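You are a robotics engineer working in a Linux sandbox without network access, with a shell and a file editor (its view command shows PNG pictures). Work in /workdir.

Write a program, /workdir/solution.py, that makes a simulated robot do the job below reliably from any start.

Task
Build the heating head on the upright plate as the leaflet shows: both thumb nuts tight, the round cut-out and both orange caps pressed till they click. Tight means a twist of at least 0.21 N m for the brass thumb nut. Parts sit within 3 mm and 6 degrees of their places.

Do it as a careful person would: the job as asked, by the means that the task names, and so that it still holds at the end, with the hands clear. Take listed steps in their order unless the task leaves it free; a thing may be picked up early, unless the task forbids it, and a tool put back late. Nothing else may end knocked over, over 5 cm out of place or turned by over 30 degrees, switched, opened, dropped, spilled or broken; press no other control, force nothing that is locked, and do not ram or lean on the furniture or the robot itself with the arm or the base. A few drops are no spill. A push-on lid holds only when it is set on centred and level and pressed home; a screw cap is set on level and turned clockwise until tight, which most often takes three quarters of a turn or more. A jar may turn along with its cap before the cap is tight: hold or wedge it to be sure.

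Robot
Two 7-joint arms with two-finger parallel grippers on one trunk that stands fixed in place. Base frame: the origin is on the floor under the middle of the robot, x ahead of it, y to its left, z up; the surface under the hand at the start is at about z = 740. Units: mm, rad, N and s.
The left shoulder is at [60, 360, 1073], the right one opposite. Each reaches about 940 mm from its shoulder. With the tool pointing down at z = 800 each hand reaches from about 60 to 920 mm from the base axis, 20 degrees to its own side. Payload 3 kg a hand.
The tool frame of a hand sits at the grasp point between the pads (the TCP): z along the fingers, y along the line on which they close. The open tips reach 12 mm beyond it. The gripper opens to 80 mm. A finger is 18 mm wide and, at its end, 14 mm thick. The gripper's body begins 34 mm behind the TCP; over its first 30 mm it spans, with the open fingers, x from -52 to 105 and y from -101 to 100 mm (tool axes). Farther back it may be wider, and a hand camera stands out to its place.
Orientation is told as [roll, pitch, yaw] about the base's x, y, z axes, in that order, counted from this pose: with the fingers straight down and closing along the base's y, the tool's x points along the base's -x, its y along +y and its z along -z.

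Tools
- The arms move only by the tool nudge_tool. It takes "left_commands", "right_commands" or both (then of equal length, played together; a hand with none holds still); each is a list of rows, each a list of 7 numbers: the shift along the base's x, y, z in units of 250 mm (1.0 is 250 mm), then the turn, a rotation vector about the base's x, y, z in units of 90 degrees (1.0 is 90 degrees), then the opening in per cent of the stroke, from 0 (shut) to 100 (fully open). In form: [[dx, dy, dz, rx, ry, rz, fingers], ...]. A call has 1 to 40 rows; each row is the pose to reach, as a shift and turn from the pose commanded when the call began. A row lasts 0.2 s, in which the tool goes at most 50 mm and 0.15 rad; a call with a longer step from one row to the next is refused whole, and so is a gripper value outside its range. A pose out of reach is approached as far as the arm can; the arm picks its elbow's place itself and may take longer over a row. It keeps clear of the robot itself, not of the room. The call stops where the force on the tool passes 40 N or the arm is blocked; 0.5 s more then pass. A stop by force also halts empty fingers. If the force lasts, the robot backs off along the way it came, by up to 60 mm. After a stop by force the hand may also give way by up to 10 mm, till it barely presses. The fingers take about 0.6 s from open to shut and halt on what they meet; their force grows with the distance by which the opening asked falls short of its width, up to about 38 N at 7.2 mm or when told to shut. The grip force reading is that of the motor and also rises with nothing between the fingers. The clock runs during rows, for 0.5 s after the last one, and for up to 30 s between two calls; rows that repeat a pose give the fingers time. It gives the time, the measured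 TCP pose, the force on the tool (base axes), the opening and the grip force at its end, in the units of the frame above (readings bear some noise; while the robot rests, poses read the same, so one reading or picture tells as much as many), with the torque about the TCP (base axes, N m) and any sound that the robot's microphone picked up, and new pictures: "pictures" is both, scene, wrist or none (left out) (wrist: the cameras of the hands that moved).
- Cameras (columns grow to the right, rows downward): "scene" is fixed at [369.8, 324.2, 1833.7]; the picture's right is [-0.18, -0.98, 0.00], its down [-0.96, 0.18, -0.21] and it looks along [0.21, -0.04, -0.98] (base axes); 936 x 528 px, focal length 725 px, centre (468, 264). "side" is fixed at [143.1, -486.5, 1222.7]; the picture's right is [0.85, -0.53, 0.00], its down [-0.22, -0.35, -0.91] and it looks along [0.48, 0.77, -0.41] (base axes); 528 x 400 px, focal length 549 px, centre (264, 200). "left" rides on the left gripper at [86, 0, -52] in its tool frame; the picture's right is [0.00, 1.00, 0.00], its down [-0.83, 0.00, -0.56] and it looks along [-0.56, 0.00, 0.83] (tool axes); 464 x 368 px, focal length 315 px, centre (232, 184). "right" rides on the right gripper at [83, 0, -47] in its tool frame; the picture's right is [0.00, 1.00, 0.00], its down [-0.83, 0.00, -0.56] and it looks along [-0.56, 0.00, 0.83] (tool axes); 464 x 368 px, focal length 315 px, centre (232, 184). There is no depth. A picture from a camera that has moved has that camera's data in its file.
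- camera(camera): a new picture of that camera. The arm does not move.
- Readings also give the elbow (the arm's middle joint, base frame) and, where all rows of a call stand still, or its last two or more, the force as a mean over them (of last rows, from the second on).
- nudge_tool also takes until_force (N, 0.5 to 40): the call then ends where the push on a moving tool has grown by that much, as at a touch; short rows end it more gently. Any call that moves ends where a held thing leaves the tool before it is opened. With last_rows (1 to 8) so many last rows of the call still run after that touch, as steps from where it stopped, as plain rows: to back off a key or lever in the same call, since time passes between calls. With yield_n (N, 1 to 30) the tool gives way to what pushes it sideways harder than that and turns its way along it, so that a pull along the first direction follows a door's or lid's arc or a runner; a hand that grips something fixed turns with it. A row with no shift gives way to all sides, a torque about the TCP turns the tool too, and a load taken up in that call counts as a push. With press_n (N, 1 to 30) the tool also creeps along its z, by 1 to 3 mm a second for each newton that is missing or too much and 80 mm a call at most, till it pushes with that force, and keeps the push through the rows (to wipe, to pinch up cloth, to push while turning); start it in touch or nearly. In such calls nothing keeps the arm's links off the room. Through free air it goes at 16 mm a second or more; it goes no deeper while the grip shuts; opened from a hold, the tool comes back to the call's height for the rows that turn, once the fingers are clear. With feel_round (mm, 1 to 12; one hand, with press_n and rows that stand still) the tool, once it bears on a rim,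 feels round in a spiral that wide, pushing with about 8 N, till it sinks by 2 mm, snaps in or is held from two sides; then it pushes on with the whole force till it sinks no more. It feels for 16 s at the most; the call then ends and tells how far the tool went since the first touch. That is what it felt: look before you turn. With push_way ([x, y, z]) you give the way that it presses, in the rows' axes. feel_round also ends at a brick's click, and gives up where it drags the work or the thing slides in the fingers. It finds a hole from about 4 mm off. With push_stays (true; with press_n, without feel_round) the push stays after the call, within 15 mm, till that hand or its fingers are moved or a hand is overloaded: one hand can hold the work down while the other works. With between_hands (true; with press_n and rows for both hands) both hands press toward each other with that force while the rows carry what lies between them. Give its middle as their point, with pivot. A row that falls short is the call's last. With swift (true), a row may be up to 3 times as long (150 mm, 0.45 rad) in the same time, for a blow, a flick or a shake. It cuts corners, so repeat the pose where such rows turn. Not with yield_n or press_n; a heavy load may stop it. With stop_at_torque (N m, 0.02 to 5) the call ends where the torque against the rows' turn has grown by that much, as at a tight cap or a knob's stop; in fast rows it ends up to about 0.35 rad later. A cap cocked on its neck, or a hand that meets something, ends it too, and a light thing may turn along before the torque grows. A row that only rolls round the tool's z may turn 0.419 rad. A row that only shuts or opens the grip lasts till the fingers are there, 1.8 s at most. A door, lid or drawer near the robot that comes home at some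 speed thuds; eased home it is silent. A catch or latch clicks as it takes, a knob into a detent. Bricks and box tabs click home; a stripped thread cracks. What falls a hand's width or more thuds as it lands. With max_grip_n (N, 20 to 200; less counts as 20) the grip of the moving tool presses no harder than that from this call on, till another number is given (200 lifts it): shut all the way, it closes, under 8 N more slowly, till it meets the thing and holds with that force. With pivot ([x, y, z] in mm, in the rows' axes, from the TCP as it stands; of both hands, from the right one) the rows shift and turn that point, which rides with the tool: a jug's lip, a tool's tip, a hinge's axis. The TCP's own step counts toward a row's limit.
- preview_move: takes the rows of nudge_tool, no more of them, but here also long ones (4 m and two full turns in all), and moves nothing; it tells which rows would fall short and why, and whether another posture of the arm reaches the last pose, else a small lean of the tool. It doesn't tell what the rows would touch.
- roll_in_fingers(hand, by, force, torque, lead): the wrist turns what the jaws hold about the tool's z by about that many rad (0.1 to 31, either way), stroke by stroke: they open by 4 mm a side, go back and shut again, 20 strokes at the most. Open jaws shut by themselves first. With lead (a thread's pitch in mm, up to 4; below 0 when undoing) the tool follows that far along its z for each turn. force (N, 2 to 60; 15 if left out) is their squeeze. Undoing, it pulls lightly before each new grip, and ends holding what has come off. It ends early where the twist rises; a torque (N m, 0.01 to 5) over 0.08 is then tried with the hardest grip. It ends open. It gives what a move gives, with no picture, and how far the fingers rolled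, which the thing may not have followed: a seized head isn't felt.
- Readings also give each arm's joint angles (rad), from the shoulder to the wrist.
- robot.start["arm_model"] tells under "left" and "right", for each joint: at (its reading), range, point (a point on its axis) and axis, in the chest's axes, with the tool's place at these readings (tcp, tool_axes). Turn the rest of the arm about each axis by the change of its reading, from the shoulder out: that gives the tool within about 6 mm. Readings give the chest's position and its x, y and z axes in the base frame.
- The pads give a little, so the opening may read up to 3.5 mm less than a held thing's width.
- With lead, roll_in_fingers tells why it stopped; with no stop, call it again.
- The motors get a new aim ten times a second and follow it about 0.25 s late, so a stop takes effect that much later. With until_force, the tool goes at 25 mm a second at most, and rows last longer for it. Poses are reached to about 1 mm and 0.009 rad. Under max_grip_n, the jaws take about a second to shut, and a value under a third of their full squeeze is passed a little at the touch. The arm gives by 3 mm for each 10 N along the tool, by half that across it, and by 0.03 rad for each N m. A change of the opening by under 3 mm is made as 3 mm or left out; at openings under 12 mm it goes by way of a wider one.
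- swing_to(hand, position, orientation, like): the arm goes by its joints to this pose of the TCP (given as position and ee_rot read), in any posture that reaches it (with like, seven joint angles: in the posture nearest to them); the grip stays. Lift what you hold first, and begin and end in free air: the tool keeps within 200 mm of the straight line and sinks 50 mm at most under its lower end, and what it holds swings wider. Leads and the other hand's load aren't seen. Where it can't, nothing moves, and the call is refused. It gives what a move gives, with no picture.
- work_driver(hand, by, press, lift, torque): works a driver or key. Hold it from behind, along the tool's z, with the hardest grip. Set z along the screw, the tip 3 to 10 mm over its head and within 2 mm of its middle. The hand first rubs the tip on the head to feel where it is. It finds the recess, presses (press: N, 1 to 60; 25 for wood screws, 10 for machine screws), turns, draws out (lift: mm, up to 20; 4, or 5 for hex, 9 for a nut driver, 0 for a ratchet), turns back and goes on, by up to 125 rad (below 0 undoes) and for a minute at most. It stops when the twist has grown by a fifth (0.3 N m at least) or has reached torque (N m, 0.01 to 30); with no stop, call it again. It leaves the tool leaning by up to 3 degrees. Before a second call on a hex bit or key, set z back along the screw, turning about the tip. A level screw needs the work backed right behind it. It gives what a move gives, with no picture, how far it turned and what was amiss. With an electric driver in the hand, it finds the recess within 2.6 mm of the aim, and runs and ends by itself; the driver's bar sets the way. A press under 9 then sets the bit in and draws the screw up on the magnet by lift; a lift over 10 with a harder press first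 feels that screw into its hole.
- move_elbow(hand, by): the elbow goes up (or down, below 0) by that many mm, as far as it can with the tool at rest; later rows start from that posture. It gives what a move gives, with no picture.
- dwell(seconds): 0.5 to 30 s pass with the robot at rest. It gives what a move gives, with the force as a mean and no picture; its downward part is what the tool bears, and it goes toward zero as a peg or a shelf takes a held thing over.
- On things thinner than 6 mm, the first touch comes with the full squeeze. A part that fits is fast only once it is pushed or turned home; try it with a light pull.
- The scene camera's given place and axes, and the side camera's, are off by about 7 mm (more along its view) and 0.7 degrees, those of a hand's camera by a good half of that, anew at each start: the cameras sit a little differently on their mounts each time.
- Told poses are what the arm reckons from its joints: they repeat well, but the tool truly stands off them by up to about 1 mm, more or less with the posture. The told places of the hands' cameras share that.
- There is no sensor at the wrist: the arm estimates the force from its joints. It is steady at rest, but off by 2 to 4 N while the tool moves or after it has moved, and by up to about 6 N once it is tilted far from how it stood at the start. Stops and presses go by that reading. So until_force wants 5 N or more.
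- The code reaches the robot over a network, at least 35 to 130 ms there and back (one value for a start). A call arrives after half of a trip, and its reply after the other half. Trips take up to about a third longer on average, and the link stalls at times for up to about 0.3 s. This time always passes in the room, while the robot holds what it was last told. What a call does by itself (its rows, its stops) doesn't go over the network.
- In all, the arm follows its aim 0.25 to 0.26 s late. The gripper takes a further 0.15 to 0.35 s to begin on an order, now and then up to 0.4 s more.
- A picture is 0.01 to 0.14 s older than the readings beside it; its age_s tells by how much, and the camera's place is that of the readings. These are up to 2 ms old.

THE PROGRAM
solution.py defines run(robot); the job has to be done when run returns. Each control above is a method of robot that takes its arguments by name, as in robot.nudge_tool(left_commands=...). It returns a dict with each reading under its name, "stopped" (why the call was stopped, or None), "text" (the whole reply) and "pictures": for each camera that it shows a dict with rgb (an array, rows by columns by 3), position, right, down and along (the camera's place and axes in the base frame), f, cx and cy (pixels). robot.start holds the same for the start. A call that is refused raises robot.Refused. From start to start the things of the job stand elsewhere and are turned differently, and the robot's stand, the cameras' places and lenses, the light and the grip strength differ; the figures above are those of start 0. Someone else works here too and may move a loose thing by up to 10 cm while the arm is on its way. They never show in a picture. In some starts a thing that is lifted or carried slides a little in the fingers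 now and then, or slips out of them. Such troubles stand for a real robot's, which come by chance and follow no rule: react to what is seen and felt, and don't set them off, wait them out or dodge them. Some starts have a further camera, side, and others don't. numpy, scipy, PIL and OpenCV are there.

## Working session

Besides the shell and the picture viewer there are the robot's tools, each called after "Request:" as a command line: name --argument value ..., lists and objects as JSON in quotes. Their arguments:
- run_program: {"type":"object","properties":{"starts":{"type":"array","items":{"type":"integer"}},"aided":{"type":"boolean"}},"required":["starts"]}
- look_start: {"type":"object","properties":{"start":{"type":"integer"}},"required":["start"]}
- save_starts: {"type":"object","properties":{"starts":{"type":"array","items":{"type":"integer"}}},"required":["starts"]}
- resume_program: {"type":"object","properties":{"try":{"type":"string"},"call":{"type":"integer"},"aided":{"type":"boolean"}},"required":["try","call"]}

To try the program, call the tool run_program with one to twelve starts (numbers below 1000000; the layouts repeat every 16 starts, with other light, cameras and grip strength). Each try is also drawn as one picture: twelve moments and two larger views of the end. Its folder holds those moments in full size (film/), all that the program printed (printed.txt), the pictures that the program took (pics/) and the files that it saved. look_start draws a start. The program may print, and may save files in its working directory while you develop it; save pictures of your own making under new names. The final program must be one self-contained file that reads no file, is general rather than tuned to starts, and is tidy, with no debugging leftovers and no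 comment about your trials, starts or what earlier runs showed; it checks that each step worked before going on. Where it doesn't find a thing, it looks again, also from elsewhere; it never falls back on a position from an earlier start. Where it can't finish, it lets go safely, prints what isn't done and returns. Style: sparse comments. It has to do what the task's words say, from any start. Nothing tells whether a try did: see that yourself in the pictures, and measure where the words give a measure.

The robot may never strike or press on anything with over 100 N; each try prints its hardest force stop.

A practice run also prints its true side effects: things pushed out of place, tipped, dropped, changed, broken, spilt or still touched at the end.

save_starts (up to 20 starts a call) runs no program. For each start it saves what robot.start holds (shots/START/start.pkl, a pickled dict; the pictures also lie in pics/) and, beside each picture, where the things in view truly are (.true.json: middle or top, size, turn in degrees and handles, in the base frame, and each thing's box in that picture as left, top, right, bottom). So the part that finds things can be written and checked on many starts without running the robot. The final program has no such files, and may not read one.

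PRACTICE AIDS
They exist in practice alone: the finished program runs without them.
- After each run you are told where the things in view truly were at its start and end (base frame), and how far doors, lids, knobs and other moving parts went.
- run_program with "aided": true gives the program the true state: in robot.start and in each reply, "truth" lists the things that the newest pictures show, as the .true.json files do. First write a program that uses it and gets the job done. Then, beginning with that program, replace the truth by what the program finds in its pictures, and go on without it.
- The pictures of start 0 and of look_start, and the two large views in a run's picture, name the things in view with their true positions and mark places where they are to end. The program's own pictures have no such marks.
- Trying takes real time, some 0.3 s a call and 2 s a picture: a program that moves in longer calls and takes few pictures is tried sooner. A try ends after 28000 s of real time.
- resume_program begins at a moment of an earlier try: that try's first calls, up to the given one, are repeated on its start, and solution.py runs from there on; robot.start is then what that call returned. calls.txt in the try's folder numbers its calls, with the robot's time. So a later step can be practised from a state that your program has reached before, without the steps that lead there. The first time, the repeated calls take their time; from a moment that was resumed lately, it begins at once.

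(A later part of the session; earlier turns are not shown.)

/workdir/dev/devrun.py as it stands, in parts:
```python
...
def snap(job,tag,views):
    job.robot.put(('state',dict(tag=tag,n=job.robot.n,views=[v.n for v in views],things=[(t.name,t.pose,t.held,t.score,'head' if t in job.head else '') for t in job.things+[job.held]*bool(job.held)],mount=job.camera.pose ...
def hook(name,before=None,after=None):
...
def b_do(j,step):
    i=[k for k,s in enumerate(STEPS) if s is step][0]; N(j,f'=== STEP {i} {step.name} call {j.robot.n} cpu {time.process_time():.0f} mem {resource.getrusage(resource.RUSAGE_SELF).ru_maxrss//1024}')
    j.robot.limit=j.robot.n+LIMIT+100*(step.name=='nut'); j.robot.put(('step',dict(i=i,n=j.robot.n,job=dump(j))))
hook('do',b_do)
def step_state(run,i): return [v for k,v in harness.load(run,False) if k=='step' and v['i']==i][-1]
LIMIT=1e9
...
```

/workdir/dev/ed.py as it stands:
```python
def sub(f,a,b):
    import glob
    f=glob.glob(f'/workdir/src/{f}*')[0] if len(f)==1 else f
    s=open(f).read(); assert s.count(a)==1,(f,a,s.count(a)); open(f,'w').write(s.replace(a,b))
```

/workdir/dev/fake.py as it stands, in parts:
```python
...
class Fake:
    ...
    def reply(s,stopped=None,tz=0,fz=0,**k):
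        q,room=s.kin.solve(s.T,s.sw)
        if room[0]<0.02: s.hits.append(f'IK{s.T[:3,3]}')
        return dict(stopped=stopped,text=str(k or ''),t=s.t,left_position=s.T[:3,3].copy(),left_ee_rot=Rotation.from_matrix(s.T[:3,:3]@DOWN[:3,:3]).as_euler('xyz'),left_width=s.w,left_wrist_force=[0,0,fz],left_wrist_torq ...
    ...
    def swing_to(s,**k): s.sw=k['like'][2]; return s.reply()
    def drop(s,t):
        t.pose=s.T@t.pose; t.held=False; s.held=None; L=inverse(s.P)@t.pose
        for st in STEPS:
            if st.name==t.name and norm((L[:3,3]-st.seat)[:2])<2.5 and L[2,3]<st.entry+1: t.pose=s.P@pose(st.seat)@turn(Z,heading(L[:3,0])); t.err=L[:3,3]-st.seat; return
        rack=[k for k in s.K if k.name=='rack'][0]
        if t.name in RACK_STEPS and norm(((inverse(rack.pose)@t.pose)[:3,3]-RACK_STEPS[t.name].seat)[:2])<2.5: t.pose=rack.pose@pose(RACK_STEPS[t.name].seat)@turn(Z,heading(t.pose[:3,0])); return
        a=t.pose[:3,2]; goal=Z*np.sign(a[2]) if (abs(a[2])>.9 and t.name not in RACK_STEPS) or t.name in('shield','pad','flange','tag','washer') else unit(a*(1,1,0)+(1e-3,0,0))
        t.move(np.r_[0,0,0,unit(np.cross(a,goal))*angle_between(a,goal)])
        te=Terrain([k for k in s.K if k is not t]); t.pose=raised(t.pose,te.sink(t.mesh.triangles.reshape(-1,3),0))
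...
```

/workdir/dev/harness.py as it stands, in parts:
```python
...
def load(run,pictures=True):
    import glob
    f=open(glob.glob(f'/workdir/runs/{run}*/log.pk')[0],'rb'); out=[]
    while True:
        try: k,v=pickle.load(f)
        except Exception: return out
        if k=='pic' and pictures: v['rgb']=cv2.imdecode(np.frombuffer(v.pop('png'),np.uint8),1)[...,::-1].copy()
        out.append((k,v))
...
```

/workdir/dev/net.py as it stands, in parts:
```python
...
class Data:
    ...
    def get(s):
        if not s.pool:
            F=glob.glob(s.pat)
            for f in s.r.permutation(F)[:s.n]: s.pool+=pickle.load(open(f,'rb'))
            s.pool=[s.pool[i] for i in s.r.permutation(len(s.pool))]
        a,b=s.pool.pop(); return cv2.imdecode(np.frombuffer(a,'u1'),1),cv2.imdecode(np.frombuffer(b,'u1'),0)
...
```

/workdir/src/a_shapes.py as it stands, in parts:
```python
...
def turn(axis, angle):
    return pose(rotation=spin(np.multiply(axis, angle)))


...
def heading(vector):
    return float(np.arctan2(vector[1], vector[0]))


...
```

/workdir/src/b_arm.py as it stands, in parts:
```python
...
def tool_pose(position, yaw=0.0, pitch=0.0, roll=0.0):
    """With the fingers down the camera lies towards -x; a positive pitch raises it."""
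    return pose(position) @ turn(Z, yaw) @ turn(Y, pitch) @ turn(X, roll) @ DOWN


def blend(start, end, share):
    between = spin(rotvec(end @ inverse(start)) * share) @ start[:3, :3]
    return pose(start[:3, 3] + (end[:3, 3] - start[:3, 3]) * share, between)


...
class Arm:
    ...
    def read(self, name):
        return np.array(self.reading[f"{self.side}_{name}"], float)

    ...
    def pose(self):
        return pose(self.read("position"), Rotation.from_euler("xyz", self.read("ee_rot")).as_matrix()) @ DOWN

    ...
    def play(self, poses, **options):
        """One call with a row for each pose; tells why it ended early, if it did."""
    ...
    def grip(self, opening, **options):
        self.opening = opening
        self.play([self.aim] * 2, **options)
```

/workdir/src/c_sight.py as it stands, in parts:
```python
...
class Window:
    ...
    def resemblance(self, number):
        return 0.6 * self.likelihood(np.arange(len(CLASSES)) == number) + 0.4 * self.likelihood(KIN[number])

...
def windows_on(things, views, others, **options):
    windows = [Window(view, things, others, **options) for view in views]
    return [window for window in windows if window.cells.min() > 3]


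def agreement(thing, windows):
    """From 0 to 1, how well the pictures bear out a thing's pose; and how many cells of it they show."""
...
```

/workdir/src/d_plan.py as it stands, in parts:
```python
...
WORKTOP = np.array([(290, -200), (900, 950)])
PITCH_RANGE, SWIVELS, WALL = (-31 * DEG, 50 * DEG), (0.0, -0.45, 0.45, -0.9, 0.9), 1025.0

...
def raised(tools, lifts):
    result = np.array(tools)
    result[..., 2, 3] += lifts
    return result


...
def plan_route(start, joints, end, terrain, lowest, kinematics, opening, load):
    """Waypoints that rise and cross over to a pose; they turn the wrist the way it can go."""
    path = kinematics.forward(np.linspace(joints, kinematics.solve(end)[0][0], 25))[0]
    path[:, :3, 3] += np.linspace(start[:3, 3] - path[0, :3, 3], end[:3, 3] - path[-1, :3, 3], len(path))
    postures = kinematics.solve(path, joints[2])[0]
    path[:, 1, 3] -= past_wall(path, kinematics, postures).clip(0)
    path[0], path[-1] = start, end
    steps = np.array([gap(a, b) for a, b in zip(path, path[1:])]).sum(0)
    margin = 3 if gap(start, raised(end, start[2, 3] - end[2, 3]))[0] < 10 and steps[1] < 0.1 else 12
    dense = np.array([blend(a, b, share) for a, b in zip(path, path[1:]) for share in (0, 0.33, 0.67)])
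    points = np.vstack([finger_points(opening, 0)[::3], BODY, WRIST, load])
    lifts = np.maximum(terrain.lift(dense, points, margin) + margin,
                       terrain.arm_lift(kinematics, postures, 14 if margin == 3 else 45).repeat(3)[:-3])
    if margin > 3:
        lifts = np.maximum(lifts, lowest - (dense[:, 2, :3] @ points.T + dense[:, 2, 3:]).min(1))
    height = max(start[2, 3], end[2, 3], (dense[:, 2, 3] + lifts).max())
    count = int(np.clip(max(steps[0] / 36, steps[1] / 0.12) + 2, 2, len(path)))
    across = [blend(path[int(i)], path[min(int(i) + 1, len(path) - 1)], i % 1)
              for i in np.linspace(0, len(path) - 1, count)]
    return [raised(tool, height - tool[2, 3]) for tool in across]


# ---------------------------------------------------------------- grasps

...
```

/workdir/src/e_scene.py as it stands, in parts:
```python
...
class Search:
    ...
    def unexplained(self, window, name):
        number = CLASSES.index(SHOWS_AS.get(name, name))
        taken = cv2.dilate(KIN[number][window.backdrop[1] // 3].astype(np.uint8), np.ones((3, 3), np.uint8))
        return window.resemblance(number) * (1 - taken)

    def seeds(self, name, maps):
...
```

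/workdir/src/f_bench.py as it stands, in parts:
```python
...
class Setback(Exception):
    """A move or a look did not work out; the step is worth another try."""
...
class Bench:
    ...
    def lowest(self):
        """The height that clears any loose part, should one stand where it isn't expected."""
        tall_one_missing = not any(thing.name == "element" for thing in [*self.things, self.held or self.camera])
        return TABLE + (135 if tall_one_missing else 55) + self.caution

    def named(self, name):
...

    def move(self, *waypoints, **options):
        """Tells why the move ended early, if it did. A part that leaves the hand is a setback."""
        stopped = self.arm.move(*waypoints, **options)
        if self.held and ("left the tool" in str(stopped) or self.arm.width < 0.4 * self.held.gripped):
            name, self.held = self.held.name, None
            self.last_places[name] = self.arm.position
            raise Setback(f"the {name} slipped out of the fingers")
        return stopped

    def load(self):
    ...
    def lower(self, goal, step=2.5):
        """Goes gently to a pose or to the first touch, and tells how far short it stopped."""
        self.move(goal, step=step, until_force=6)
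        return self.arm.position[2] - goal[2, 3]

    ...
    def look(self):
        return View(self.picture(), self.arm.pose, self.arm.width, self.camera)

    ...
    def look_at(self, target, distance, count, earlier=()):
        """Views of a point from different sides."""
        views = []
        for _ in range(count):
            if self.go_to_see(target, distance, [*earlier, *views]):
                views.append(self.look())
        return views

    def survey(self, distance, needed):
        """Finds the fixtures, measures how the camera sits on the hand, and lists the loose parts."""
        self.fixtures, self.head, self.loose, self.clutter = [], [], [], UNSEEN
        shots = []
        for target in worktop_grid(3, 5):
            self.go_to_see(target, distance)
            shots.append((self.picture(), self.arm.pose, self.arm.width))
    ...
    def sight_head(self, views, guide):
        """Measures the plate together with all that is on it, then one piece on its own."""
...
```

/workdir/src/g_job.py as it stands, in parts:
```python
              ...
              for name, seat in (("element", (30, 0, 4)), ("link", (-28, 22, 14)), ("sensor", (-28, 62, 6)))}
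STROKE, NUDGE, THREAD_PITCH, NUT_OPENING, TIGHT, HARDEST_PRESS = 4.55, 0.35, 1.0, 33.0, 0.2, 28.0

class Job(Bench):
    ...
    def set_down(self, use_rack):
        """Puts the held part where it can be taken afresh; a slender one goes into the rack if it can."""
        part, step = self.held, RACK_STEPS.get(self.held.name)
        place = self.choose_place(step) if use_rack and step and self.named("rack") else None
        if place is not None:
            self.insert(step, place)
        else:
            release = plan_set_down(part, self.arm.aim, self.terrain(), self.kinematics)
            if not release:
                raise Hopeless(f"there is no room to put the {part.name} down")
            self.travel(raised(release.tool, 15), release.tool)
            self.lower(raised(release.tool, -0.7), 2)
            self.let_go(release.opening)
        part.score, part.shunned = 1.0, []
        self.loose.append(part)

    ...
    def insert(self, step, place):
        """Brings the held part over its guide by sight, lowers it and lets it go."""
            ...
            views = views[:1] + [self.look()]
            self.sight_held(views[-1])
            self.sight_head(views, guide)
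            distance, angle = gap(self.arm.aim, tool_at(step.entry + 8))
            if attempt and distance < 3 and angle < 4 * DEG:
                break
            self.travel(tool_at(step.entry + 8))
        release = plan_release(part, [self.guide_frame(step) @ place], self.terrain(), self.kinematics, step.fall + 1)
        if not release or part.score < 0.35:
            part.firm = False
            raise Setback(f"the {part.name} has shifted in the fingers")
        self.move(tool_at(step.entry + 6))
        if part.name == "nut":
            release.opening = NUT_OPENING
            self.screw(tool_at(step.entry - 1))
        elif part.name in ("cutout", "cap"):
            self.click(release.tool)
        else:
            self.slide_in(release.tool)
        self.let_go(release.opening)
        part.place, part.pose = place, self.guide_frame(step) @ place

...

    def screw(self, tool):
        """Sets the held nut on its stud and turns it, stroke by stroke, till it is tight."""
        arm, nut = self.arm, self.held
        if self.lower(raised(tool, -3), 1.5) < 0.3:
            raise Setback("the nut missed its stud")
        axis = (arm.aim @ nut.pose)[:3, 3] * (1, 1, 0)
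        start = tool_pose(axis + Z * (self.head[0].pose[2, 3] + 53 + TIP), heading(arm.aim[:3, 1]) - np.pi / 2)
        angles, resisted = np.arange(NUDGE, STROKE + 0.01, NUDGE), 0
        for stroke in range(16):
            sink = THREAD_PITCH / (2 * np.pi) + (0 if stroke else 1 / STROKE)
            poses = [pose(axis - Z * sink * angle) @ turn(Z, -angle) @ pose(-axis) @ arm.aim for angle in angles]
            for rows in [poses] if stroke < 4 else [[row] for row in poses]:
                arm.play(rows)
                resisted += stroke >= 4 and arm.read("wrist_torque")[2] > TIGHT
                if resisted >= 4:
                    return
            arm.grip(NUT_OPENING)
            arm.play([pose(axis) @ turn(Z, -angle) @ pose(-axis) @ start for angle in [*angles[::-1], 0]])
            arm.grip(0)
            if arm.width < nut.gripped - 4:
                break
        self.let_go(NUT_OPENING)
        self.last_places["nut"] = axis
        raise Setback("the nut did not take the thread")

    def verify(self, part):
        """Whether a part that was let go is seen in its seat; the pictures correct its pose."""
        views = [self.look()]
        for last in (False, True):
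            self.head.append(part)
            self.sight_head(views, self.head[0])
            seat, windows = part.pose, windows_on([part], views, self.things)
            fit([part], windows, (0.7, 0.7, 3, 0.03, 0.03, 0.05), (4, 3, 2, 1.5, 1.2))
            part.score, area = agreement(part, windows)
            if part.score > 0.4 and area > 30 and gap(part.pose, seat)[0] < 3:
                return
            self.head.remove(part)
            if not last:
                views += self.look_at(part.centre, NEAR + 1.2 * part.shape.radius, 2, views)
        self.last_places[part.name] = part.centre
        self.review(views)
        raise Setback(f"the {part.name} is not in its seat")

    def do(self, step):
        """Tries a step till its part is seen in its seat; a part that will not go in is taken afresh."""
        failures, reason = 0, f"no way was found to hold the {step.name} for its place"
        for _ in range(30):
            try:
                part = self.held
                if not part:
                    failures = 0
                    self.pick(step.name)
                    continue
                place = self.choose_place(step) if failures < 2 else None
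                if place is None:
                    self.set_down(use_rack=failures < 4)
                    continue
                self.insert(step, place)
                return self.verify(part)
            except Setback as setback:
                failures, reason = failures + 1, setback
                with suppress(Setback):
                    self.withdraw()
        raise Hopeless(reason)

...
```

```bash
cd /workdir/dev; python3 - <<'E'
from ed import sub
import re
g=open('/workdir/src/g_job.py').read()
a=g.index('    def screw(self, tool):'); b=g.index('    def verify(self, part):')
g=g[:a]+'''    def screw(self, tool):
        """Starts the held nut on its stud and rolls it till it is tight; the open fingers never pass the pins."""
        arm, nut, plate = self.arm, self.held, self.head[0].pose
        if not 0.3 < self.lower(raised(tool, -3), 1.5) < 6.5:
            raise Setback("the nut missed its stud")
        axis, yaw = (arm.aim @ nut.pose)[:3, 3] * (1, 1, 0), heading(arm.aim[:3, 1]) - np.pi / 2
        run_in = (yaw - heading(plate[:3, 0]) - np.pi / 2 - STROKE / 2 - 0.2) % np.pi + 0.2
        start, stalls = tool_pose(axis + Z * (plate[2, 3] + 53 + TIP), yaw - run_in), 0
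        self.move(*[pose(axis - 0.4 * angle * Z) @ turn(Z, -angle) @ pose(-axis) @ arm.aim
                    for angle in np.arange(0, run_in + STROKE, 0.125)])
        for stroke in range(36):
            arm.grip(nut.gripped + 14)
            arm.move(start)
            arm.grip(0)
            self.move(arm.aim)
            stalls = stalls + 1 if arm.roll(STROKE, THREAD_PITCH, np.interp(stroke, (24, 32), TWISTS)) else 0
            if stalls == 2:
                return
        arm.grip(0)
        nut.firm, nut.pose = False, inverse(arm.pose) @ pose(axis + Z * (plate[2, 3] + 47))
        raise Setback("the nut did not take the thread")

'''+g[b:]
g=g.replace('STROKE, NUDGE, THREAD_PITCH, NUT_OPENING, TIGHT, HARDEST_PRESS = 4.55, 0.35, 1.0, 33.0, 0.2, 28.0','STROKE, THREAD_PITCH, TWISTS, HARDEST_PRESS = 1.6, 1.0, (0.3, 0.23), 28.0')
g=g.replace("            release.opening = NUT_OPENING\n","")
g=g.replace("part.score < 0.35:","part.score < 0.25:")
open('/workdir/src/g_job.py','w').write(g)
sub('g',"""            arm.grip(nut.gripped + 14)
            arm.move(start)
            arm.grip(0)
            self.move(arm.aim)
""","""            if arm.width < nut.gripped + 8:
                arm.grip(nut.gripped + 14)
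            arm.move(start)
            arm.grip(0)
            self.check_grip()
""")
sub('f','''    def move(self, *waypoints, **options):
        """Tells why the move ended early, if it did. A part that leaves the hand is a setback."""
        stopped = self.arm.move(*waypoints, **options)
        if self.held and ("left the tool" in str(stopped) or self.arm.width < 0.4 * self.held.gripped):
            name, self.held = self.held.name, None
            self.last_places[name] = self.arm.position
            raise Setback(f"the {name} slipped out of the fingers")
        return stopped
''','''    def check_grip(self, stopped=None):
        if self.held and ("left the tool" in str(stopped) or self.arm.width < 0.4 * self.held.gripped):
            name, self.held = self.held.name, None
            self.last_places[name] = self.arm.position
            raise Setback(f"the {name} slipped out of the fingers")

    def move(self, *waypoints, **options):
        """Tells why the move ended early, if it did. A part that leaves the hand is a setback."""
        stopped = self.arm.move(*waypoints, **options)
        self.check_grip(stopped)
        return stopped
''')
sub('b','''        self.play([self.aim] * 2, **options)
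''','''        self.play([self.aim] * 2, **options)

    def roll(self, angle, lead, torque):
        """Turns what the jaws hold clockwise and opens them; tells whether it resisted with that torque."""
        self.reading = self.robot.roll_in_fingers(hand=self.side, by=angle, lead=lead, torque=float(torque), force=40)
        self.opening, self.aim = self.width, self.pose
        return "rose to the torque" in self.reading["text"]
''')
sub('d','(-31 * DEG, 50 * DEG)','(-31 * DEG, 46 * DEG)')
sub('d','''    height = max(start[2, 3], end[2, 3], (dense[:, 2, 3] + lifts).max())
    count = int(np.clip(max(steps[0] / 36, steps[1] / 0.12) + 2, 2, len(path)))
    across = [blend(path[int(i)], path[min(int(i) + 1, len(path) - 1)], i % 1)
              for i in np.linspace(0, len(path) - 1, count)]
    return [raised(tool, height - tool[2, 3]) for tool in across]
''','''    count = int(np.clip(max(steps[0] / 36, steps[1] / 0.12) + 2, 2, len(path)))
    chosen = np.linspace(0, len(dense) - 1, count).round().astype(int)
    heights = ndimage.maximum_filter1d(dense[:, 2, 3] + lifts, 2 * chosen[1] + 5)[chosen]
    heights[[0, -1]] = np.maximum(heights[[0, -1]], (start[2, 3], end[2, 3]))
    heights = np.minimum(np.maximum.accumulate(heights), np.maximum.accumulate(heights[::-1])[::-1])
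    return [raised(tool, height - tool[2, 3]) for tool, height in zip([*dense[chosen[:-1]], end], heights)]
''')
sub('f','''        tall_one_missing = not any(thing.name == "element" for thing in [*self.things, self.held or self.camera])
        return TABLE + (135 if tall_one_missing else 55) + self.caution
''','''        tall_one = [thing.score for thing in [*self.things, *filter(None, [self.held])] if thing.name == "element"]
        return TABLE + (55 if max(tall_one, default=0) > SURE else 135) + self.caution
''')
sub('e','''        return window.resemblance(number) * (1 - taken)
''','''        seen = window.resemblance(number) * (1 - taken)
        return cv2.dilate(seen, np.ones((3, 3))) if name == "element" else seen
''')
E
cat /tmp/gen.log /tmp/gen2.log; cat > q.py <<'E'
import harness
L=harness.load('030_start105',False)
for k,v in L:
    if k=='call' and v['n'] in (565,569): print(v['o']['stopped'],'|',[ (k,x) for k,x in v['o'].items() if not k.startswith(('left_','right_','chest','truth','text'))],v['o']['text'][:150],v['o']['text'][-300:])
E
python3 q.py | cut -c1-900
```

```text
None | [('stopped', None), ('t', 1056.0), ('fingers rolled', 1.204), ('strokes', 2)] t: 1056.0
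left_position: [604.5, 405.0, 918.9]
left_ee_rot: [-0.005, -0.002, 1.031]
left_wrist_force: [-1.3, -0.2, -0.3]
left_mean force: [-1.24, -0.2 .04, 0.17, -0.07]
right_width: 80.0
right_grasp_force: 0.1
right_joint angles: [0.061, -1.035, -0.44, 2.695, -0.38, 1.445, -0.126]
right_elbow: [-170.9, -410.0, 1298.1]
chest position: [0.0, 0.0, 1073.1]
chest axes: [[1.0, 0.0, 0.0], [0.0, 1.0, 0.0], [0.0, 0.0, 1.0]]
fingers rolled: 1.204
strokes: 2
the twist at the wrist rose to the torque asked for | [('stopped', 'the twist at the wrist rose to the torque asked for'), ('t', 1071.8), ('fingers rolled', 0.017), ('strokes', 2)] t: 1071.8
left_position: [604.7, 405.0, 918.4]
left_ee_rot: [0.001, -0.002, 1.646]
left_wrist_force: [0.1, 0.1, 1.1]
left_mean force: [0.12, 0.17, 1.0 ght_joint angles: [0.061, -1.035, -0.44, 2.695, -0.38, 1.445, -0.126]
right_elbow: [-170.9, -410.0, 1298.1]
chest position: [0.0, 0.0, 1073.1]
chest axes: [[1.0, 0.0, 0.0], [0.0, 1.0, 0.0], [0.0, 0.0, 1.0]]
fingers rolled: 0.017
strokes: 2
stopped: the twist at the wrist rose to the torque asked for
```

```bash
cd /workdir/dev; python3 - <<'E'
from ed import sub
sub('b','in self.reading["text"]','in str(self.reading["stopped"])')
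sub('g','''                self.insert(step, place)
                return self.verify(part)
''','''                self.insert(step, place)
                if part.name not in FASTENED:
                    self.verify(part)
                part.score = 1.0
                return self.head.append(part)
''')
sub('g','''        views = [self.look()]
        for last in (False, True):
            self.head.append(part)
            self.sight_head(views, self.head[0])
            seat, windows = part.pose, windows_on([part], views, self.things)
            fit([part], windows, (0.7, 0.7, 3, 0.03, 0.03, 0.05), (4, 3, 2, 1.5, 1.2))
            part.score, area = agreement(part, windows)
            if part.score > 0.4 and area > 30 and gap(part.pose, seat)[0] < 3:
                return
            self.head.remove(part)
            if not last:
                views += self.look_at(part.centre, NEAR + 1.2 * part.shape.radius, 2, views)
''','''        views = []
        for attempt in range(3):
            views += self.look_at(part.centre, NEAR + 1.2 * part.shape.radius, 2, views) if attempt else [self.look()]
            self.head.append(part)
            self.sight_head(views, self.head[0])
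            self.head.remove(part)
            seat, windows = part.pose, windows_on([part], views[-2:], self.things)
            fit([part], windows, (0.7, 0.7, 3, 0.03, 0.03, 0.05), (4, 3, 2, 1.5, 1.2))
            part.score, area = agreement(part, windows)
            if part.score > 0.45 - 0.05 * attempt and area > 30 and gap(part.pose, seat)[0] < 3:
                return
''')
sub('g','''STROKE, THREAD_PITCH''','''FASTENED = ("nut", "cutout", "cap")
STROKE, THREAD_PITCH''')
sub('g','elif part.name in ("cutout", "cap"):','elif part.name in FASTENED:')
sub('g','"""Whether a part that was let go is seen in its seat; the pictures correct its pose."""','"""Makes sure by sight that a part that was let go sits in its seat."""')
sub('g','"""Tries a step till its part is seen in its seat; a part that will not go in is taken afresh."""','"""Tries a step till its part is seen, felt or heard to sit; one that will not go in is taken afresh."""')
sub('fake.py','''    def drop(s,t):''','''    def roll_in_fingers(s,by,**k):
        t=s.held; a=s.turned[id(t)]=s.turned.get(id(t),0)+by; s.T=pose(s.T[:3,3])@turn(Z,-by)@pose(rotation=s.T[:3,:3]); s.drop(t); s.w=41.6
        return s.reply('rose to the torque' if a>30 else None)
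    def drop(s,t):''')
sub('devrun.py',"j.robot.limit=j.robot.n+LIMIT+100*(step.name=='nut')","j.robot.limit=j.robot.n+LIMIT+100*(step.name in('nut','cap'))")
sub('devrun.py',"hook('do',b_do)","hook('do',b_do,lambda j,r,x,s:snap(j,'done',[]))")
E
(timeout 500 python3 fake.py 23 2>&1 | tail -5); cat /tmp/gen.log /tmp/gen2.log
```

```text
                        ^^^^^^^^
NameError: name 'FASTENED' is not defined

END calls 87 t 171.90000000000006 cpu 55 
placed 1 of 18 worst 0.047544693122153404 [] mem 270
029_start105 2307 59s
029_start103 1575 102s
029_start106 2010 59s
029_start101 1412 101sTraceback (most recent call last):
  File "<stdin>", line 35, in <module>
  File "/workdir/dev/ed.py", line 4, in sub
    s=open(f).read(); assert s.count(a)==1,(f,a,s.count(a)); open(f,'w').write(s.replace(a,b))
                             ^^^^^^^^^^^^^
AssertionError: ('/workdir/src/g_job.py', 'STROKE, THREAD_PITCH', 2)
```

```bash
cd /workdir/dev; python3 - <<'E'
from ed import sub
sub('g','''STROKE, THREAD_PITCH, TWISTS, HARDEST''','''FASTENED = ("nut", "cutout", "cap")
STROKE, THREAD_PITCH, TWISTS, HARDEST''')
sub('g','elif part.name in ("cutout", "cap"):','elif part.name in FASTENED:')
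sub('g','"""Whether a part that was let go is seen in its seat; the pictures correct its pose."""','"""Makes sure by sight that a part that was let go sits in its seat."""')
sub('g','"""Tries a step till its part is seen in its seat; a part that will not go in is taken afresh."""','"""Tries a step till its part is seen, felt or heard to sit; one that will not go in is taken afresh."""')
sub('fake.py','''    def drop(s,t):''','''    def roll_in_fingers(s,by,**k):
        t=s.held; a=s.turned[id(t)]=s.turned.get(id(t),0)+by; s.T=pose(s.T[:3,3])@turn(Z,-by)@pose(rotation=s.T[:3,:3]); s.drop(t); s.w=41.6
        return s.reply('rose to the torque' if a>30 else None)
    def drop(s,t):''')
sub('devrun.py',"j.robot.limit=j.robot.n+LIMIT+100*(step.name=='nut')","j.robot.limit=j.robot.n+LIMIT+100*(step.name in('nut','cap'))")
sub('devrun.py',"hook('do',b_do)","hook('do',b_do,lambda j,r,x,s:snap(j,'done',[]))")
E
(timeout 500 python3 fake.py 23 2>&1 | tail -5) & (timeout 500 python3 fake.py 29 2>&1 | tail -5); wait; sed -n 120,170p net.py
```

```text
        ^^^^^^^^^^^^^^^^^^^^^^^^^^^^^^^^^^^^^^^^^^^^^^^^^
RuntimeError: too many calls in this step

END calls 514 t 990.8999999999987 cpu 214 
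placed 11 of 18 worst 0.37075709009405555 [] mem 281
END calls 757 t 1366.1000000000015 cpu 229 
placed 19 of 19 worst 0.33084522506574165 [] mem 272
            real=r.random()<realp; x,c,k,w=example(*(DR if real else D).get(),r,n,real)
            z=net.forward(x[None]); sh=z.shape; z=z.reshape(-1,NC+3); e=np.exp(z.clip(-30,30)); p=e[:,:NC]/(e[:,:NC]@one)[:,None]; q=e[:,NC:]/(e[:,NC:]@one[:3])[:,None]; ks=(k@one[:3])[:,None]
            g=np.empty_like(z); g[:,:NC]=p-c; g[:,NC:]=(q*ks-k)*(1+k[:,2:])*f4(.7); g*=w[:,None]/f4(len(w)*batch*2); g+=z*f4(1e-6/len(w)/batch); net.backward(g.reshape(sh))
            if j<3 and not child: acc[int(real)]+=((w@(c*np.log((c+1e-9)/(p+1e-9)))).sum()/len(w),(w@(k*np.log((k+1e-9)/(q*ks+1e-9)))).sum()/len(w),1)
    if child:
        net.G=G2; here.close()
        try:
            while there.recv(): work(); there.send(1)
        finally: os._exit(0)
    save=lambda:pickle.dump({k:np.array(v) for k,v in P.items()},open(out,'wb'))
    while (fr:=(time.time()-t0)/60/minutes)<1:
        step+=1; a=lr*min(step/100,1,(1-fr)/.7+.01)
        here.send(1); work(); here.recv()
        for k in G2: net.G[k]+=G2[k]; G2[k][:]=0
        gn=np.sqrt(sum((g**2).sum() for g in net.G.values())); ref=gn if step==1 else .98*ref+.02*min(gn,3*ref); sc=f4(min(1,1.5*ref/gn))
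        for k in SHAPES:
            g=np.vstack([net.G[k].reshape(-1,SHAPES[k][2]),net.G[k+'b']])*sc; net.G[k][:]=0; net.G[k+'b'][:]=0
            if step==1: O[k]=dict(M=g*0,V=g*0,L=g@g.T,R=g.T@g,QL=np.eye(len(g),dtype=f4),QR=np.eye(g.shape[1],dtype=f4))
            o=O[k]; o['M']+=(g-o['M'])*f4(.06); QL,QR=o['QL'],o['QR']; h=QL.T@g@QR; o['V']+=(h*h-o['V'])*f4(.01); v=o['V']/f4(1-.99**step)
            u=QL@((QL.T@o['M']@QR)/(np.sqrt(v+v.mean()*f4(1e-7))+f4(1e-12)))@QR.T*f4(a)
            P[k]-=u[:-1].reshape(P[k].shape)+f4(a*wd)*P[k]; P[k+'b']-=u[-1]
            o['L']+=(g@g.T-o['L'])*f4(.01); o['R']+=(g.T@g-o['R'])*f4(.01)
            if step%(10 if step<200 else 50)==3:
                NL,NR=(np.linalg.eigh(o[x].astype(float))[1].astype(f4) for x in 'LR'); o['V']=((NL.T@QL)**2)@o['V']@((QR.T@NR)**2); o['QL'],o['QR']=NL,NR
        if time.time()-last>minutes*10:
            last=time.time(); print(f'{fr:.2f} step {step} syn/real',np.round(acc[:,:2]/(acc[:,2:]+1e-9),4).tolist(),flush=True); acc[:]=0; save()
    save(); here.send(0); print('end',step,np.round(acc[:,:2]/(acc[:,2:]+1e-9),4).tolist())
if __name__=='__main__': train(**eval('dict('+sys.argv[1]+')'))
```

```bash
cd /workdir/dev; nohup python3 net.py "out='n4.pkl',minutes=40,lr=.002,start='n3.pkl',realp=.55" > /tmp/n4.log 2>&1 &
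cd /workdir/dev; ./mk "teach=True"; cat ../solution.py
```

```text
import sys; sys.path.insert(0,'/workdir/dev')
import devrun
def run(robot): devrun.go(robot,teach=True)
```

Request:
run_program --starts '[112,113,115,119,123,124,125]' --aided true

```text
start 112: the program ran to its end; ended at 1835 s after 886 calls; force stops 0; side effects: none; picture: runs/031_start112/film.png
truly, at the start (base frame, mm): hairpin heating element middle [632.0, 525.0, 804.0], turned -90.0 degrees; brass heat sensor middle [522.0, 412.0, 763.0], turned 21.0 degrees; red thermal link middle [477.0, 520.0, 758.0], turned 118.0 degrees; blue ceramic bead middle [684.0, 158.0, 746.0], turned -140.0 degrees; steel spacer middle [758.0, 261.0, 749.0], turned -62.0 degrees; white ceramic bush middle [574.0, 503.0, 775.0], turned -90.0 degrees; blue ceramic bead middle [655.0, -138.0, 746.0], turned -8.0 degrees; steel spacer middle [642.0, 156.0, 757.0], turned 92.0 degrees; white ceramic bush middle [574.0, 463.0, 775.0], turned -90.0 degrees; steel heat shield middle [722.0, 548.0, 746.0], turned -91.0 degrees; brown insulating pad middle [571.0, 252.0, 745.0], turned 95.0 degrees; black flange middle [744.0, 29.0, 746.0], turned 40.0 degrees; yellow earth tag middle [605.0, 83.0, 753.0], turned -102.0 degrees; steel washer middle [632.0, 38.0, 749.0], turned -94.0 degrees; brass thumb nut middle [507.0, -9.0, 747.0], turned -165.0 degrees; orange terminal cap middle [714.0, 417.0, 746.0], turned -75.0 degrees
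truly, at the end (base frame, mm): hairpin heating element middle [656.0, 299.0, 852.0], turned -90.0 degrees; brass heat sensor middle [655.0, 263.0, 847.0], turned 8.0 degrees; red thermal link middle [655.0, 337.0, 850.0], turned 66.0 degrees; blue ceramic bead middle [656.0, 318.0, 862.0], turned -136.0 degrees; steel spacer middle [655.0, 244.0, 863.0], turned 138.0 degrees; white ceramic bush middle [574.0, 503.0, 775.0], turned -90.0 degrees; blue ceramic bead middle [656.0, 280.0, 862.0], turned 21.0 degrees; steel spacer middle [655.0, 356.0, 863.0], turned 110.0 degrees; white ceramic bush middle [574.0, 463.0, 775.0], turned -90.0 degrees; steel heat shield middle [655.0, 299.0, 868.0], turned -90.0 degrees; brown insulating pad middle [655.0, 300.0, 879.0], turned 90.0 degrees; black flange middle [656.0, 300.0, 890.0], turned 90.0 degrees; yellow earth tag middle [641.0, 355.0, 899.0], turned -90.0 degrees; brass thumb nut middle [655.0, 356.0, 903.0], turned 123.0 degrees; orange terminal cap middle [714.0, 417.0, 746.0], turned -75.0 degrees; brass thumb nut middle [655.0, 244.0, 903.0], turned 30.0 degrees
        ^^^^^^^^^^^^^^^^^^^^^^^^^^^^^^^^^^^^^^^^^^^^^^^^^
RuntimeError: too many calls in this step

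END calls 887 t 1834.7 cpu 218 779:the cutout has shifted in the fingers | 826:the cutout did not click | 851:the cutout did not click | 877:the cutout has shifted in the fingers

start 113: the program ran to its end; ended at 1142 s after 672 calls; force stops 1, the hardest at 40 N; side effects: none; picture: runs/031_start113/film.png
truly, at the start (base frame, mm): hairpin heating element middle [682.0, 575.0, 804.0], turned -90.0 degrees; brass heat sensor middle [817.0, 524.0, 763.0], turned -62.0 degrees; red thermal link middle [671.0, 338.0, 768.0], turned -91.0 degrees; blue ceramic bead middle [661.0, 128.0, 754.0], turned 41.0 degrees; steel spacer middle [625.0, -43.0, 749.0], turned 22.0 degrees; white ceramic bush middle [624.0, 553.0, 775.0], turned -90.0 degrees; blue ceramic bead middle [530.0, 327.0, 746.0], turned 107.0 degrees; steel spacer middle [604.0, 265.0, 749.0], turned 174.0 degrees; white ceramic bush middle [624.0, 513.0, 775.0], turned -90.0 degrees; steel heat shield middle [702.0, 817.0, 746.0], turned 163.0 degrees; brown insulating pad middle [789.0, 195.0, 745.0], turned 176.0 degrees; black flange middle [829.0, 54.0, 746.0], turned -6.0 degrees; yellow earth tag middle [668.0, 160.0, 753.0], turned -88.0 degrees; steel washer middle [689.0, 85.0, 749.0], turned -79.0 degrees; brass thumb nut middle [829.0, 274.0, 747.0], turned -84.0 degrees; orange terminal cap middle [516.0, 582.0, 746.0], turned 54.0 degrees
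truly, at the end (base frame, mm): hairpin heating element middle [705.0, 350.0, 852.0], turned -90.0 degrees; brass heat sensor middle [705.0, 313.0, 847.0], turned -54.0 degrees; red thermal link middle [705.0, 387.0, 850.0], turned 175.0 degrees; blue ceramic bead middle [705.0, 331.0, 862.0], turned 15.0 degrees; steel spacer middle [704.0, 294.0, 863.0], turned 0.0 degrees; white ceramic bush middle [624.0, 553.0, 775.0], turned -90.0 degrees; blue ceramic bead middle [705.0, 369.0, 862.0], turned 103.0 degrees; steel spacer middle [705.0, 406.0, 863.0], turned -167.0 degrees; white ceramic bush middle [624.0, 513.0, 775.0], turned -90.0 degrees; steel heat shield middle [704.0, 351.0, 868.0], turned 90.0 degrees; brown insulating pad middle [704.0, 351.0, 879.0], turned -90.0 degrees; black flange middle [705.0, 351.0, 890.0], turned 89.0 degrees; yellow earth tag middle [691.0, 406.0, 899.0], turned -91.0 degrees; steel washer middle [705.0, 294.0, 895.0], turned -61.0 degrees; brass thumb nut middle [705.0, 406.0, 907.0], turned 109.0 degrees; orange terminal cap middle [516.0, 582.0, 746.0], turned 54.0 degrees
        ^^^^^^^^^^^^^^^^^^^^^^^^^^^^^^^^^^^^^^^^^^^^^^^^^
RuntimeError: too many calls in this step

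END calls 673 t 1141.5 cpu 187 430:the nut slipped out of the fingers | 461:the nut missed its stud | 471:the nut missed its stud | 508:the nut missed its stud | 518:the nut missed its stud | 554:the nut missed its stud | 564:the nut missed its stud | 600:the nut missed its stud | 610:the nut missed its stud | 644:the nut missed its stud | 654:the nut missed its stud

start 115: the program ran to its end; ended at 1824 s after 881 calls; force stops 0; side effects: none; picture: runs/031_start115/film.png
truly, at the start (base frame, mm): hairpin heating element middle [582.0, 475.0, 804.0], turned -90.0 degrees; brass heat sensor middle [458.0, 307.0, 763.0], turned 140.0 degrees; red thermal link middle [741.0, 524.0, 758.0], turned 176.0 degrees; blue ceramic bead middle [752.0, 387.0, 746.0], turned -148.0 degrees; steel spacer middle [442.0, -28.0, 749.0], turned -60.0 degrees; white ceramic bush middle [524.0, 453.0, 775.0], turned -90.0 degrees; blue ceramic bead middle [739.0, 141.0, 746.0], turned -36.0 degrees; steel spacer middle [536.0, -128.0, 749.0], turned 2.0 degrees; white ceramic bush middle [524.0, 413.0, 775.0], turned -90.0 degrees; steel heat shield middle [715.0, 301.0, 746.0], turned -77.0 degrees; brown insulating pad middle [418.0, 169.0, 745.0], turned 72.0 degrees; black flange middle [707.0, 0.0, 746.0], turned 137.0 degrees; yellow earth tag middle [562.0, 33.0, 753.0], turned -96.0 degrees; steel washer middle [586.0, -14.0, 749.0], turned -107.0 degrees; brass thumb nut middle [476.0, -139.0, 747.0], turned 2.0 degrees; orange terminal cap middle [595.0, 672.0, 746.0], turned -84.0 degrees
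truly, at the end (base frame, mm): hairpin heating element middle [605.0, 250.0, 852.0], turned -90.0 degrees; brass heat sensor middle [605.0, 213.0, 847.0], turned 130.0 degrees; red thermal link middle [605.0, 287.0, 850.0], turned -117.0 degrees; blue ceramic bead middle [604.0, 231.0, 862.0], turned 168.0 degrees; steel spacer middle [605.0, 194.0, 863.0], turned -27.0 degrees; white ceramic bush middle [606.0, 231.0, 895.0], turned -105.0 degrees; blue ceramic bead middle [605.0, 269.0, 863.0], turned 77.0 degrees; steel spacer middle [605.0, 306.0, 863.0], turned 64.0 degrees; white ceramic bush middle [606.0, 269.0, 895.0], turned -140.0 degrees; steel heat shield middle [605.0, 250.0, 868.0], turned -90.0 degrees; brown insulating pad middle [605.0, 250.0, 879.0], turned 90.0 degrees; black flange middle [606.0, 250.0, 890.0], turned 90.0 degrees; yellow earth tag middle [590.0, 306.0, 899.0], turned -88.0 degrees; steel washer middle [605.0, 195.0, 895.0], turned -102.0 degrees; brass thumb nut middle [605.0, 306.0, 903.0], turned -3.0 degrees; orange terminal cap middle [605.0, 268.0, 914.0], turned 18.0 degrees
END calls 881 t 1823.7 cpu 216

start 119: the program ran to its end; ended at 1928 s after 914 calls; force stops 0; side effects: none; picture: runs/031_start119/film.png
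truly, at the start (base frame, mm): hairpin heating element middle [632.0, 575.0, 804.0], turned -90.0 degrees; brass heat sensor middle [527.0, 714.0, 763.0], turned 76.0 degrees; red thermal link middle [692.0, 588.0, 758.0], turned -93.0 degrees; blue ceramic bead middle [519.0, 294.0, 746.0], turned 121.0 degrees; steel spacer middle [556.0, -62.0, 749.0], turned 178.0 degrees; white ceramic bush middle [574.0, 553.0, 775.0], turned -90.0 degrees; blue ceramic bead middle [499.0, 239.0, 746.0], turned 22.0 degrees; steel spacer middle [695.0, 137.0, 749.0], turned 151.0 degrees; white ceramic bush middle [574.0, 513.0, 775.0], turned -90.0 degrees; steel heat shield middle [829.0, 690.0, 746.0], turned -168.0 degrees; brown insulating pad middle [420.0, 349.0, 745.0], turned -50.0 degrees; black flange middle [773.0, 25.0, 746.0], turned 94.0 degrees; yellow earth tag middle [600.0, 133.0, 753.0], turned -91.0 degrees; steel washer middle [619.0, 72.0, 754.0], turned -83.0 degrees; brass thumb nut middle [787.0, 363.0, 747.0], turned 165.0 degrees; orange terminal cap middle [430.0, 551.0, 746.0], turned 150.0 degrees
truly, at the end (base frame, mm): hairpin heating element middle [655.0, 350.0, 852.0], turned -90.0 degrees; brass heat sensor middle [655.0, 313.0, 847.0], turned 9.0 degrees; red thermal link middle [655.0, 387.0, 850.0], turned -36.0 degrees; blue ceramic bead middle [654.0, 369.0, 863.0], turned 121.0 degrees; steel spacer middle [655.0, 294.0, 863.0], turned 173.0 degrees; white ceramic bush middle [655.0, 369.0, 895.0], turned -77.0 degrees; blue ceramic bead middle [654.0, 331.0, 862.0], turned 33.0 degrees; steel spacer middle [655.0, 406.0, 863.0], turned -46.0 degrees; white ceramic bush middle [655.0, 331.0, 895.0], turned -101.0 degrees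; steel heat shield middle [654.0, 351.0, 868.0], turned 90.0 degrees; brown insulating pad middle [654.0, 351.0, 879.0], turned -90.0 degrees; black flange middle [655.0, 351.0, 890.0], turned 90.0 degrees; yellow earth tag middle [640.0, 406.0, 899.0], turned -89.0 degrees; steel washer middle [655.0, 294.0, 895.0], turned -52.0 degrees; brass thumb nut middle [655.0, 406.0, 903.0], turned -14.0 degrees; orange terminal cap middle [655.0, 369.0, 914.0], turned -52.0 degrees
END calls 914 t 1927.8 cpu 230 310:the flange slipped out of the fingers | 420:the washer slipped out of the fingers

start 123: the program ran to its end; ended at 2027 s after 976 calls; force stops 1, the hardest at 40 N; side effects: none; picture: runs/031_start123/film.png
truly, at the start (base frame, mm): hairpin heating element middle [582.0, 625.0, 804.0], turned -90.0 degrees; brass heat sensor middle [536.0, 499.0, 763.0], turned -68.0 degrees; red thermal link middle [509.0, 826.0, 758.0], turned -103.0 degrees; blue ceramic bead middle [389.0, 237.0, 746.0], turned -171.0 degrees; steel spacer middle [727.0, 402.0, 749.0], turned 133.0 degrees; white ceramic bush middle [524.0, 603.0, 775.0], turned -90.0 degrees; blue ceramic bead middle [505.0, 316.0, 746.0], turned -171.0 degrees; steel spacer middle [689.0, 118.0, 749.0], turned 76.0 degrees; white ceramic bush middle [524.0, 563.0, 775.0], turned -90.0 degrees; steel heat shield middle [722.0, 561.0, 746.0], turned -88.0 degrees; brown insulating pad middle [432.0, 400.0, 745.0], turned 153.0 degrees; black flange middle [693.0, 269.0, 746.0], turned -114.0 degrees; yellow earth tag middle [571.0, 211.0, 753.0], turned -86.0 degrees; steel washer middle [549.0, 171.0, 749.0], turned -114.0 degrees; brass thumb nut middle [360.0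, 309.0, 747.0], turned -145.0 degrees; orange terminal cap middle [466.0, 610.0, 746.0], turned -51.0 degrees
truly, at the end (base frame, mm): hairpin heating element middle [605.0, 400.0, 852.0], turned -90.0 degrees; brass heat sensor middle [606.0, 363.0, 847.0], turned -114.0 degrees; red thermal link middle [605.0, 437.0, 850.0], turned -147.0 degrees; blue ceramic bead middle [606.0, 381.0, 862.0], turned 176.0 degrees; steel spacer middle [605.0, 344.0, 863.0], turned 40.0 degrees; white ceramic bush middle [606.0, 419.0, 895.0], turned -83.0 degrees; blue ceramic bead middle [606.0, 419.0, 863.0], turned -141.0 degrees; white ceramic bush middle [606.0, 381.0, 895.0], turned -60.0 degrees; steel heat shield middle [605.0, 400.0, 868.0], turned -90.0 degrees; brown insulating pad middle [605.0, 400.0, 879.0], turned 90.0 degrees; black flange middle [605.0, 401.0, 890.0], turned -90.0 degrees; yellow earth tag middle [590.0, 456.0, 899.0], turned -91.0 degrees; brass thumb nut middle [605.0, 456.0, 903.0], turned 169.0 degrees; orange terminal cap middle [605.0, 419.0, 914.0], turned -176.0 degrees; brass thumb nut middle [605.0, 344.0, 903.0], turned 137.0 degrees; orange terminal cap middle [605.0, 381.0, 914.0], turned 53.0 degrees
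END calls 976 t 2026.6 cpu 238 484:the washer slipped out of the fingers

start 124: the program ran to its end; ended at 691 s after 318 calls; force stops 0; side effects: none; picture: runs/031_start124/film.png
truly, at the start (base frame, mm): hairpin heating element middle [632.0, 525.0, 804.0], turned -90.0 degrees; brass heat sensor middle [570.0, 191.0, 763.0], turned -58.0 degrees; red thermal link middle [373.0, 580.0, 758.0], turned 152.0 degrees; blue ceramic bead middle [573.0, 29.0, 754.0], turned -164.0 degrees; steel spacer middle [575.0, 246.0, 749.0], turned -6.0 degrees; white ceramic bush middle [574.0, 503.0, 775.0], turned -90.0 degrees; blue ceramic bead middle [620.0, 308.0, 756.0], turned 76.0 degrees; steel spacer middle [612.0, 88.0, 757.0], turned -30.0 degrees; white ceramic bush middle [574.0, 463.0, 775.0], turned -90.0 degrees; steel heat shield middle [406.0, 657.0, 746.0], turned -93.0 degrees; brown insulating pad middle [767.0, 367.0, 745.0], turned -72.0 degrees; black flange middle [782.0, 27.0, 746.0], turned 11.0 degrees; yellow earth tag middle [613.0, 125.0, 763.0], turned -90.0 degrees; steel washer middle [612.0, 39.0, 749.0], turned -85.0 degrees; brass thumb nut middle [429.0, 7.0, 747.0], turned 89.0 degrees; orange terminal cap middle [656.0, 637.0, 746.0], turned 93.0 degrees
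truly, at the end (base frame, mm): hairpin heating element middle [655.0, 300.0, 852.0], turned -90.0 degrees; brass heat sensor middle [655.0, 263.0, 847.0], turned 12.0 degrees; red thermal link middle [655.0, 337.0, 850.0], turned -123.0 degrees; blue ceramic bead middle [573.0, 29.0, 754.0], turned -164.0 degrees; steel spacer middle [575.0, 246.0, 749.0], turned -6.0 degrees; blue ceramic bead middle [620.0, 308.0, 756.0], turned 76.0 degrees; steel spacer middle [612.0, 88.0, 757.0], turned -30.0 degrees; steel heat shield middle [406.0, 657.0, 746.0], turned -93.0 degrees; brown insulating pad middle [767.0, 367.0, 745.0], turned -72.0 degrees; black flange middle [782.0, 27.0, 746.0], turned 11.0 degrees; yellow earth tag middle [613.0, 125.0, 763.0], turned -90.0 degrees; brass thumb nut middle [429.0, 7.0, 747.0], turned 89.0 degrees; brass thumb nut middle [474.0, 105.0, 747.0], turned 172.0 degrees; large heating plate middle [655.0, 300.0, 826.0], turned -90.0 degrees; leaflet middle [941.0, 328.0, 873.0], turned -91.0 degrees
        ^^^^^^^^^^^^^^^^^^^^^^^^^^^^^^^^^^^^^^^^^^^^^^^^^
RuntimeError: too many calls in this step

END calls 319 t 690.5 cpu 119 161:the arm was stopped on its way | 173:the arm was stopped on its way | 188:the arm was stopped on its way | 200:the arm was stopped on its way | 214:the arm was stopped on its way | 232:the arm was stopped on its way | 248:the arm was stopped on its way | 260:the arm was stopped on its way | 275:the arm was stopped on its way | 290:the arm was stopped on its way | 302:the arm was stopped on its way

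start 125: the program ran to its end; ended at 2192 s after 940 calls; force stops 0; side effects: none; picture: runs/031_start125/film.png
truly, at the start (base frame, mm): hairpin heating element middle [632.0, 525.0, 804.0], turned -90.0 degrees; brass heat sensor middle [724.0, 666.0, 763.0], turned 36.0 degrees; red thermal link middle [552.0, 354.0, 758.0], turned -160.0 degrees; blue ceramic bead middle [482.0, 55.0, 746.0], turned -32.0 degrees; steel spacer middle [556.0, 237.0, 749.0], turned 141.0 degrees; white ceramic bush middle [574.0, 503.0, 775.0], turned -90.0 degrees; blue ceramic bead middle [695.0, 61.0, 746.0], turned -12.0 degrees; steel spacer middle [400.0, 23.0, 749.0], turned -64.0 degrees; white ceramic bush middle [574.0, 463.0, 775.0], turned -90.0 degrees; steel heat shield middle [410.0, 399.0, 746.0], turned 6.0 degrees; brown insulating pad middle [417.0, 199.0, 745.0], turned -98.0 degrees; black flange middle [793.0, 45.0, 746.0], turned -126.0 degrees; yellow earth tag middle [604.0, 107.0, 753.0], turned -66.0 degrees; steel washer middle [609.0, 58.0, 749.0], turned -81.0 degrees; brass thumb nut middle [739.0, 236.0, 747.0], turned -155.0 degrees; orange terminal cap middle [706.0, 478.0, 746.0], turned 15.0 degrees
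truly, at the end (base frame, mm): hairpin heating element middle [655.0, 300.0, 852.0], turned -90.0 degrees; brass heat sensor middle [655.0, 262.0, 847.0], turned -87.0 degrees; red thermal link middle [655.0, 336.0, 850.0], turned -114.0 degrees; blue ceramic bead middle [655.0, 280.0, 862.0], turned 3.0 degrees; steel spacer middle [655.0, 356.0, 863.0], turned 170.0 degrees; white ceramic bush middle [655.0, 280.0, 895.0], turned 163.0 degrees; blue ceramic bead middle [655.0, 318.0, 863.0], turned 3.0 degrees; steel spacer middle [655.0, 244.0, 863.0], turned -45.0 degrees; white ceramic bush middle [655.0, 318.0, 895.0], turned -73.0 degrees; steel heat shield middle [655.0, 300.0, 868.0], turned 90.0 degrees; brown insulating pad middle [655.0, 300.0, 879.0], turned -90.0 degrees; black flange middle [655.0, 300.0, 890.0], turned -90.0 degrees; yellow earth tag middle [641.0, 356.0, 899.0], turned -93.0 degrees; steel washer middle [655.0, 243.0, 895.0], turned 138.0 degrees; brass thumb nut middle [655.0, 356.0, 903.0], turned -167.0 degrees; orange terminal cap middle [656.0, 317.0, 914.0], turned -146.0 degrees
END calls 940 t 2191.5 cpu 212 323:the flange is no longer where it was
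```

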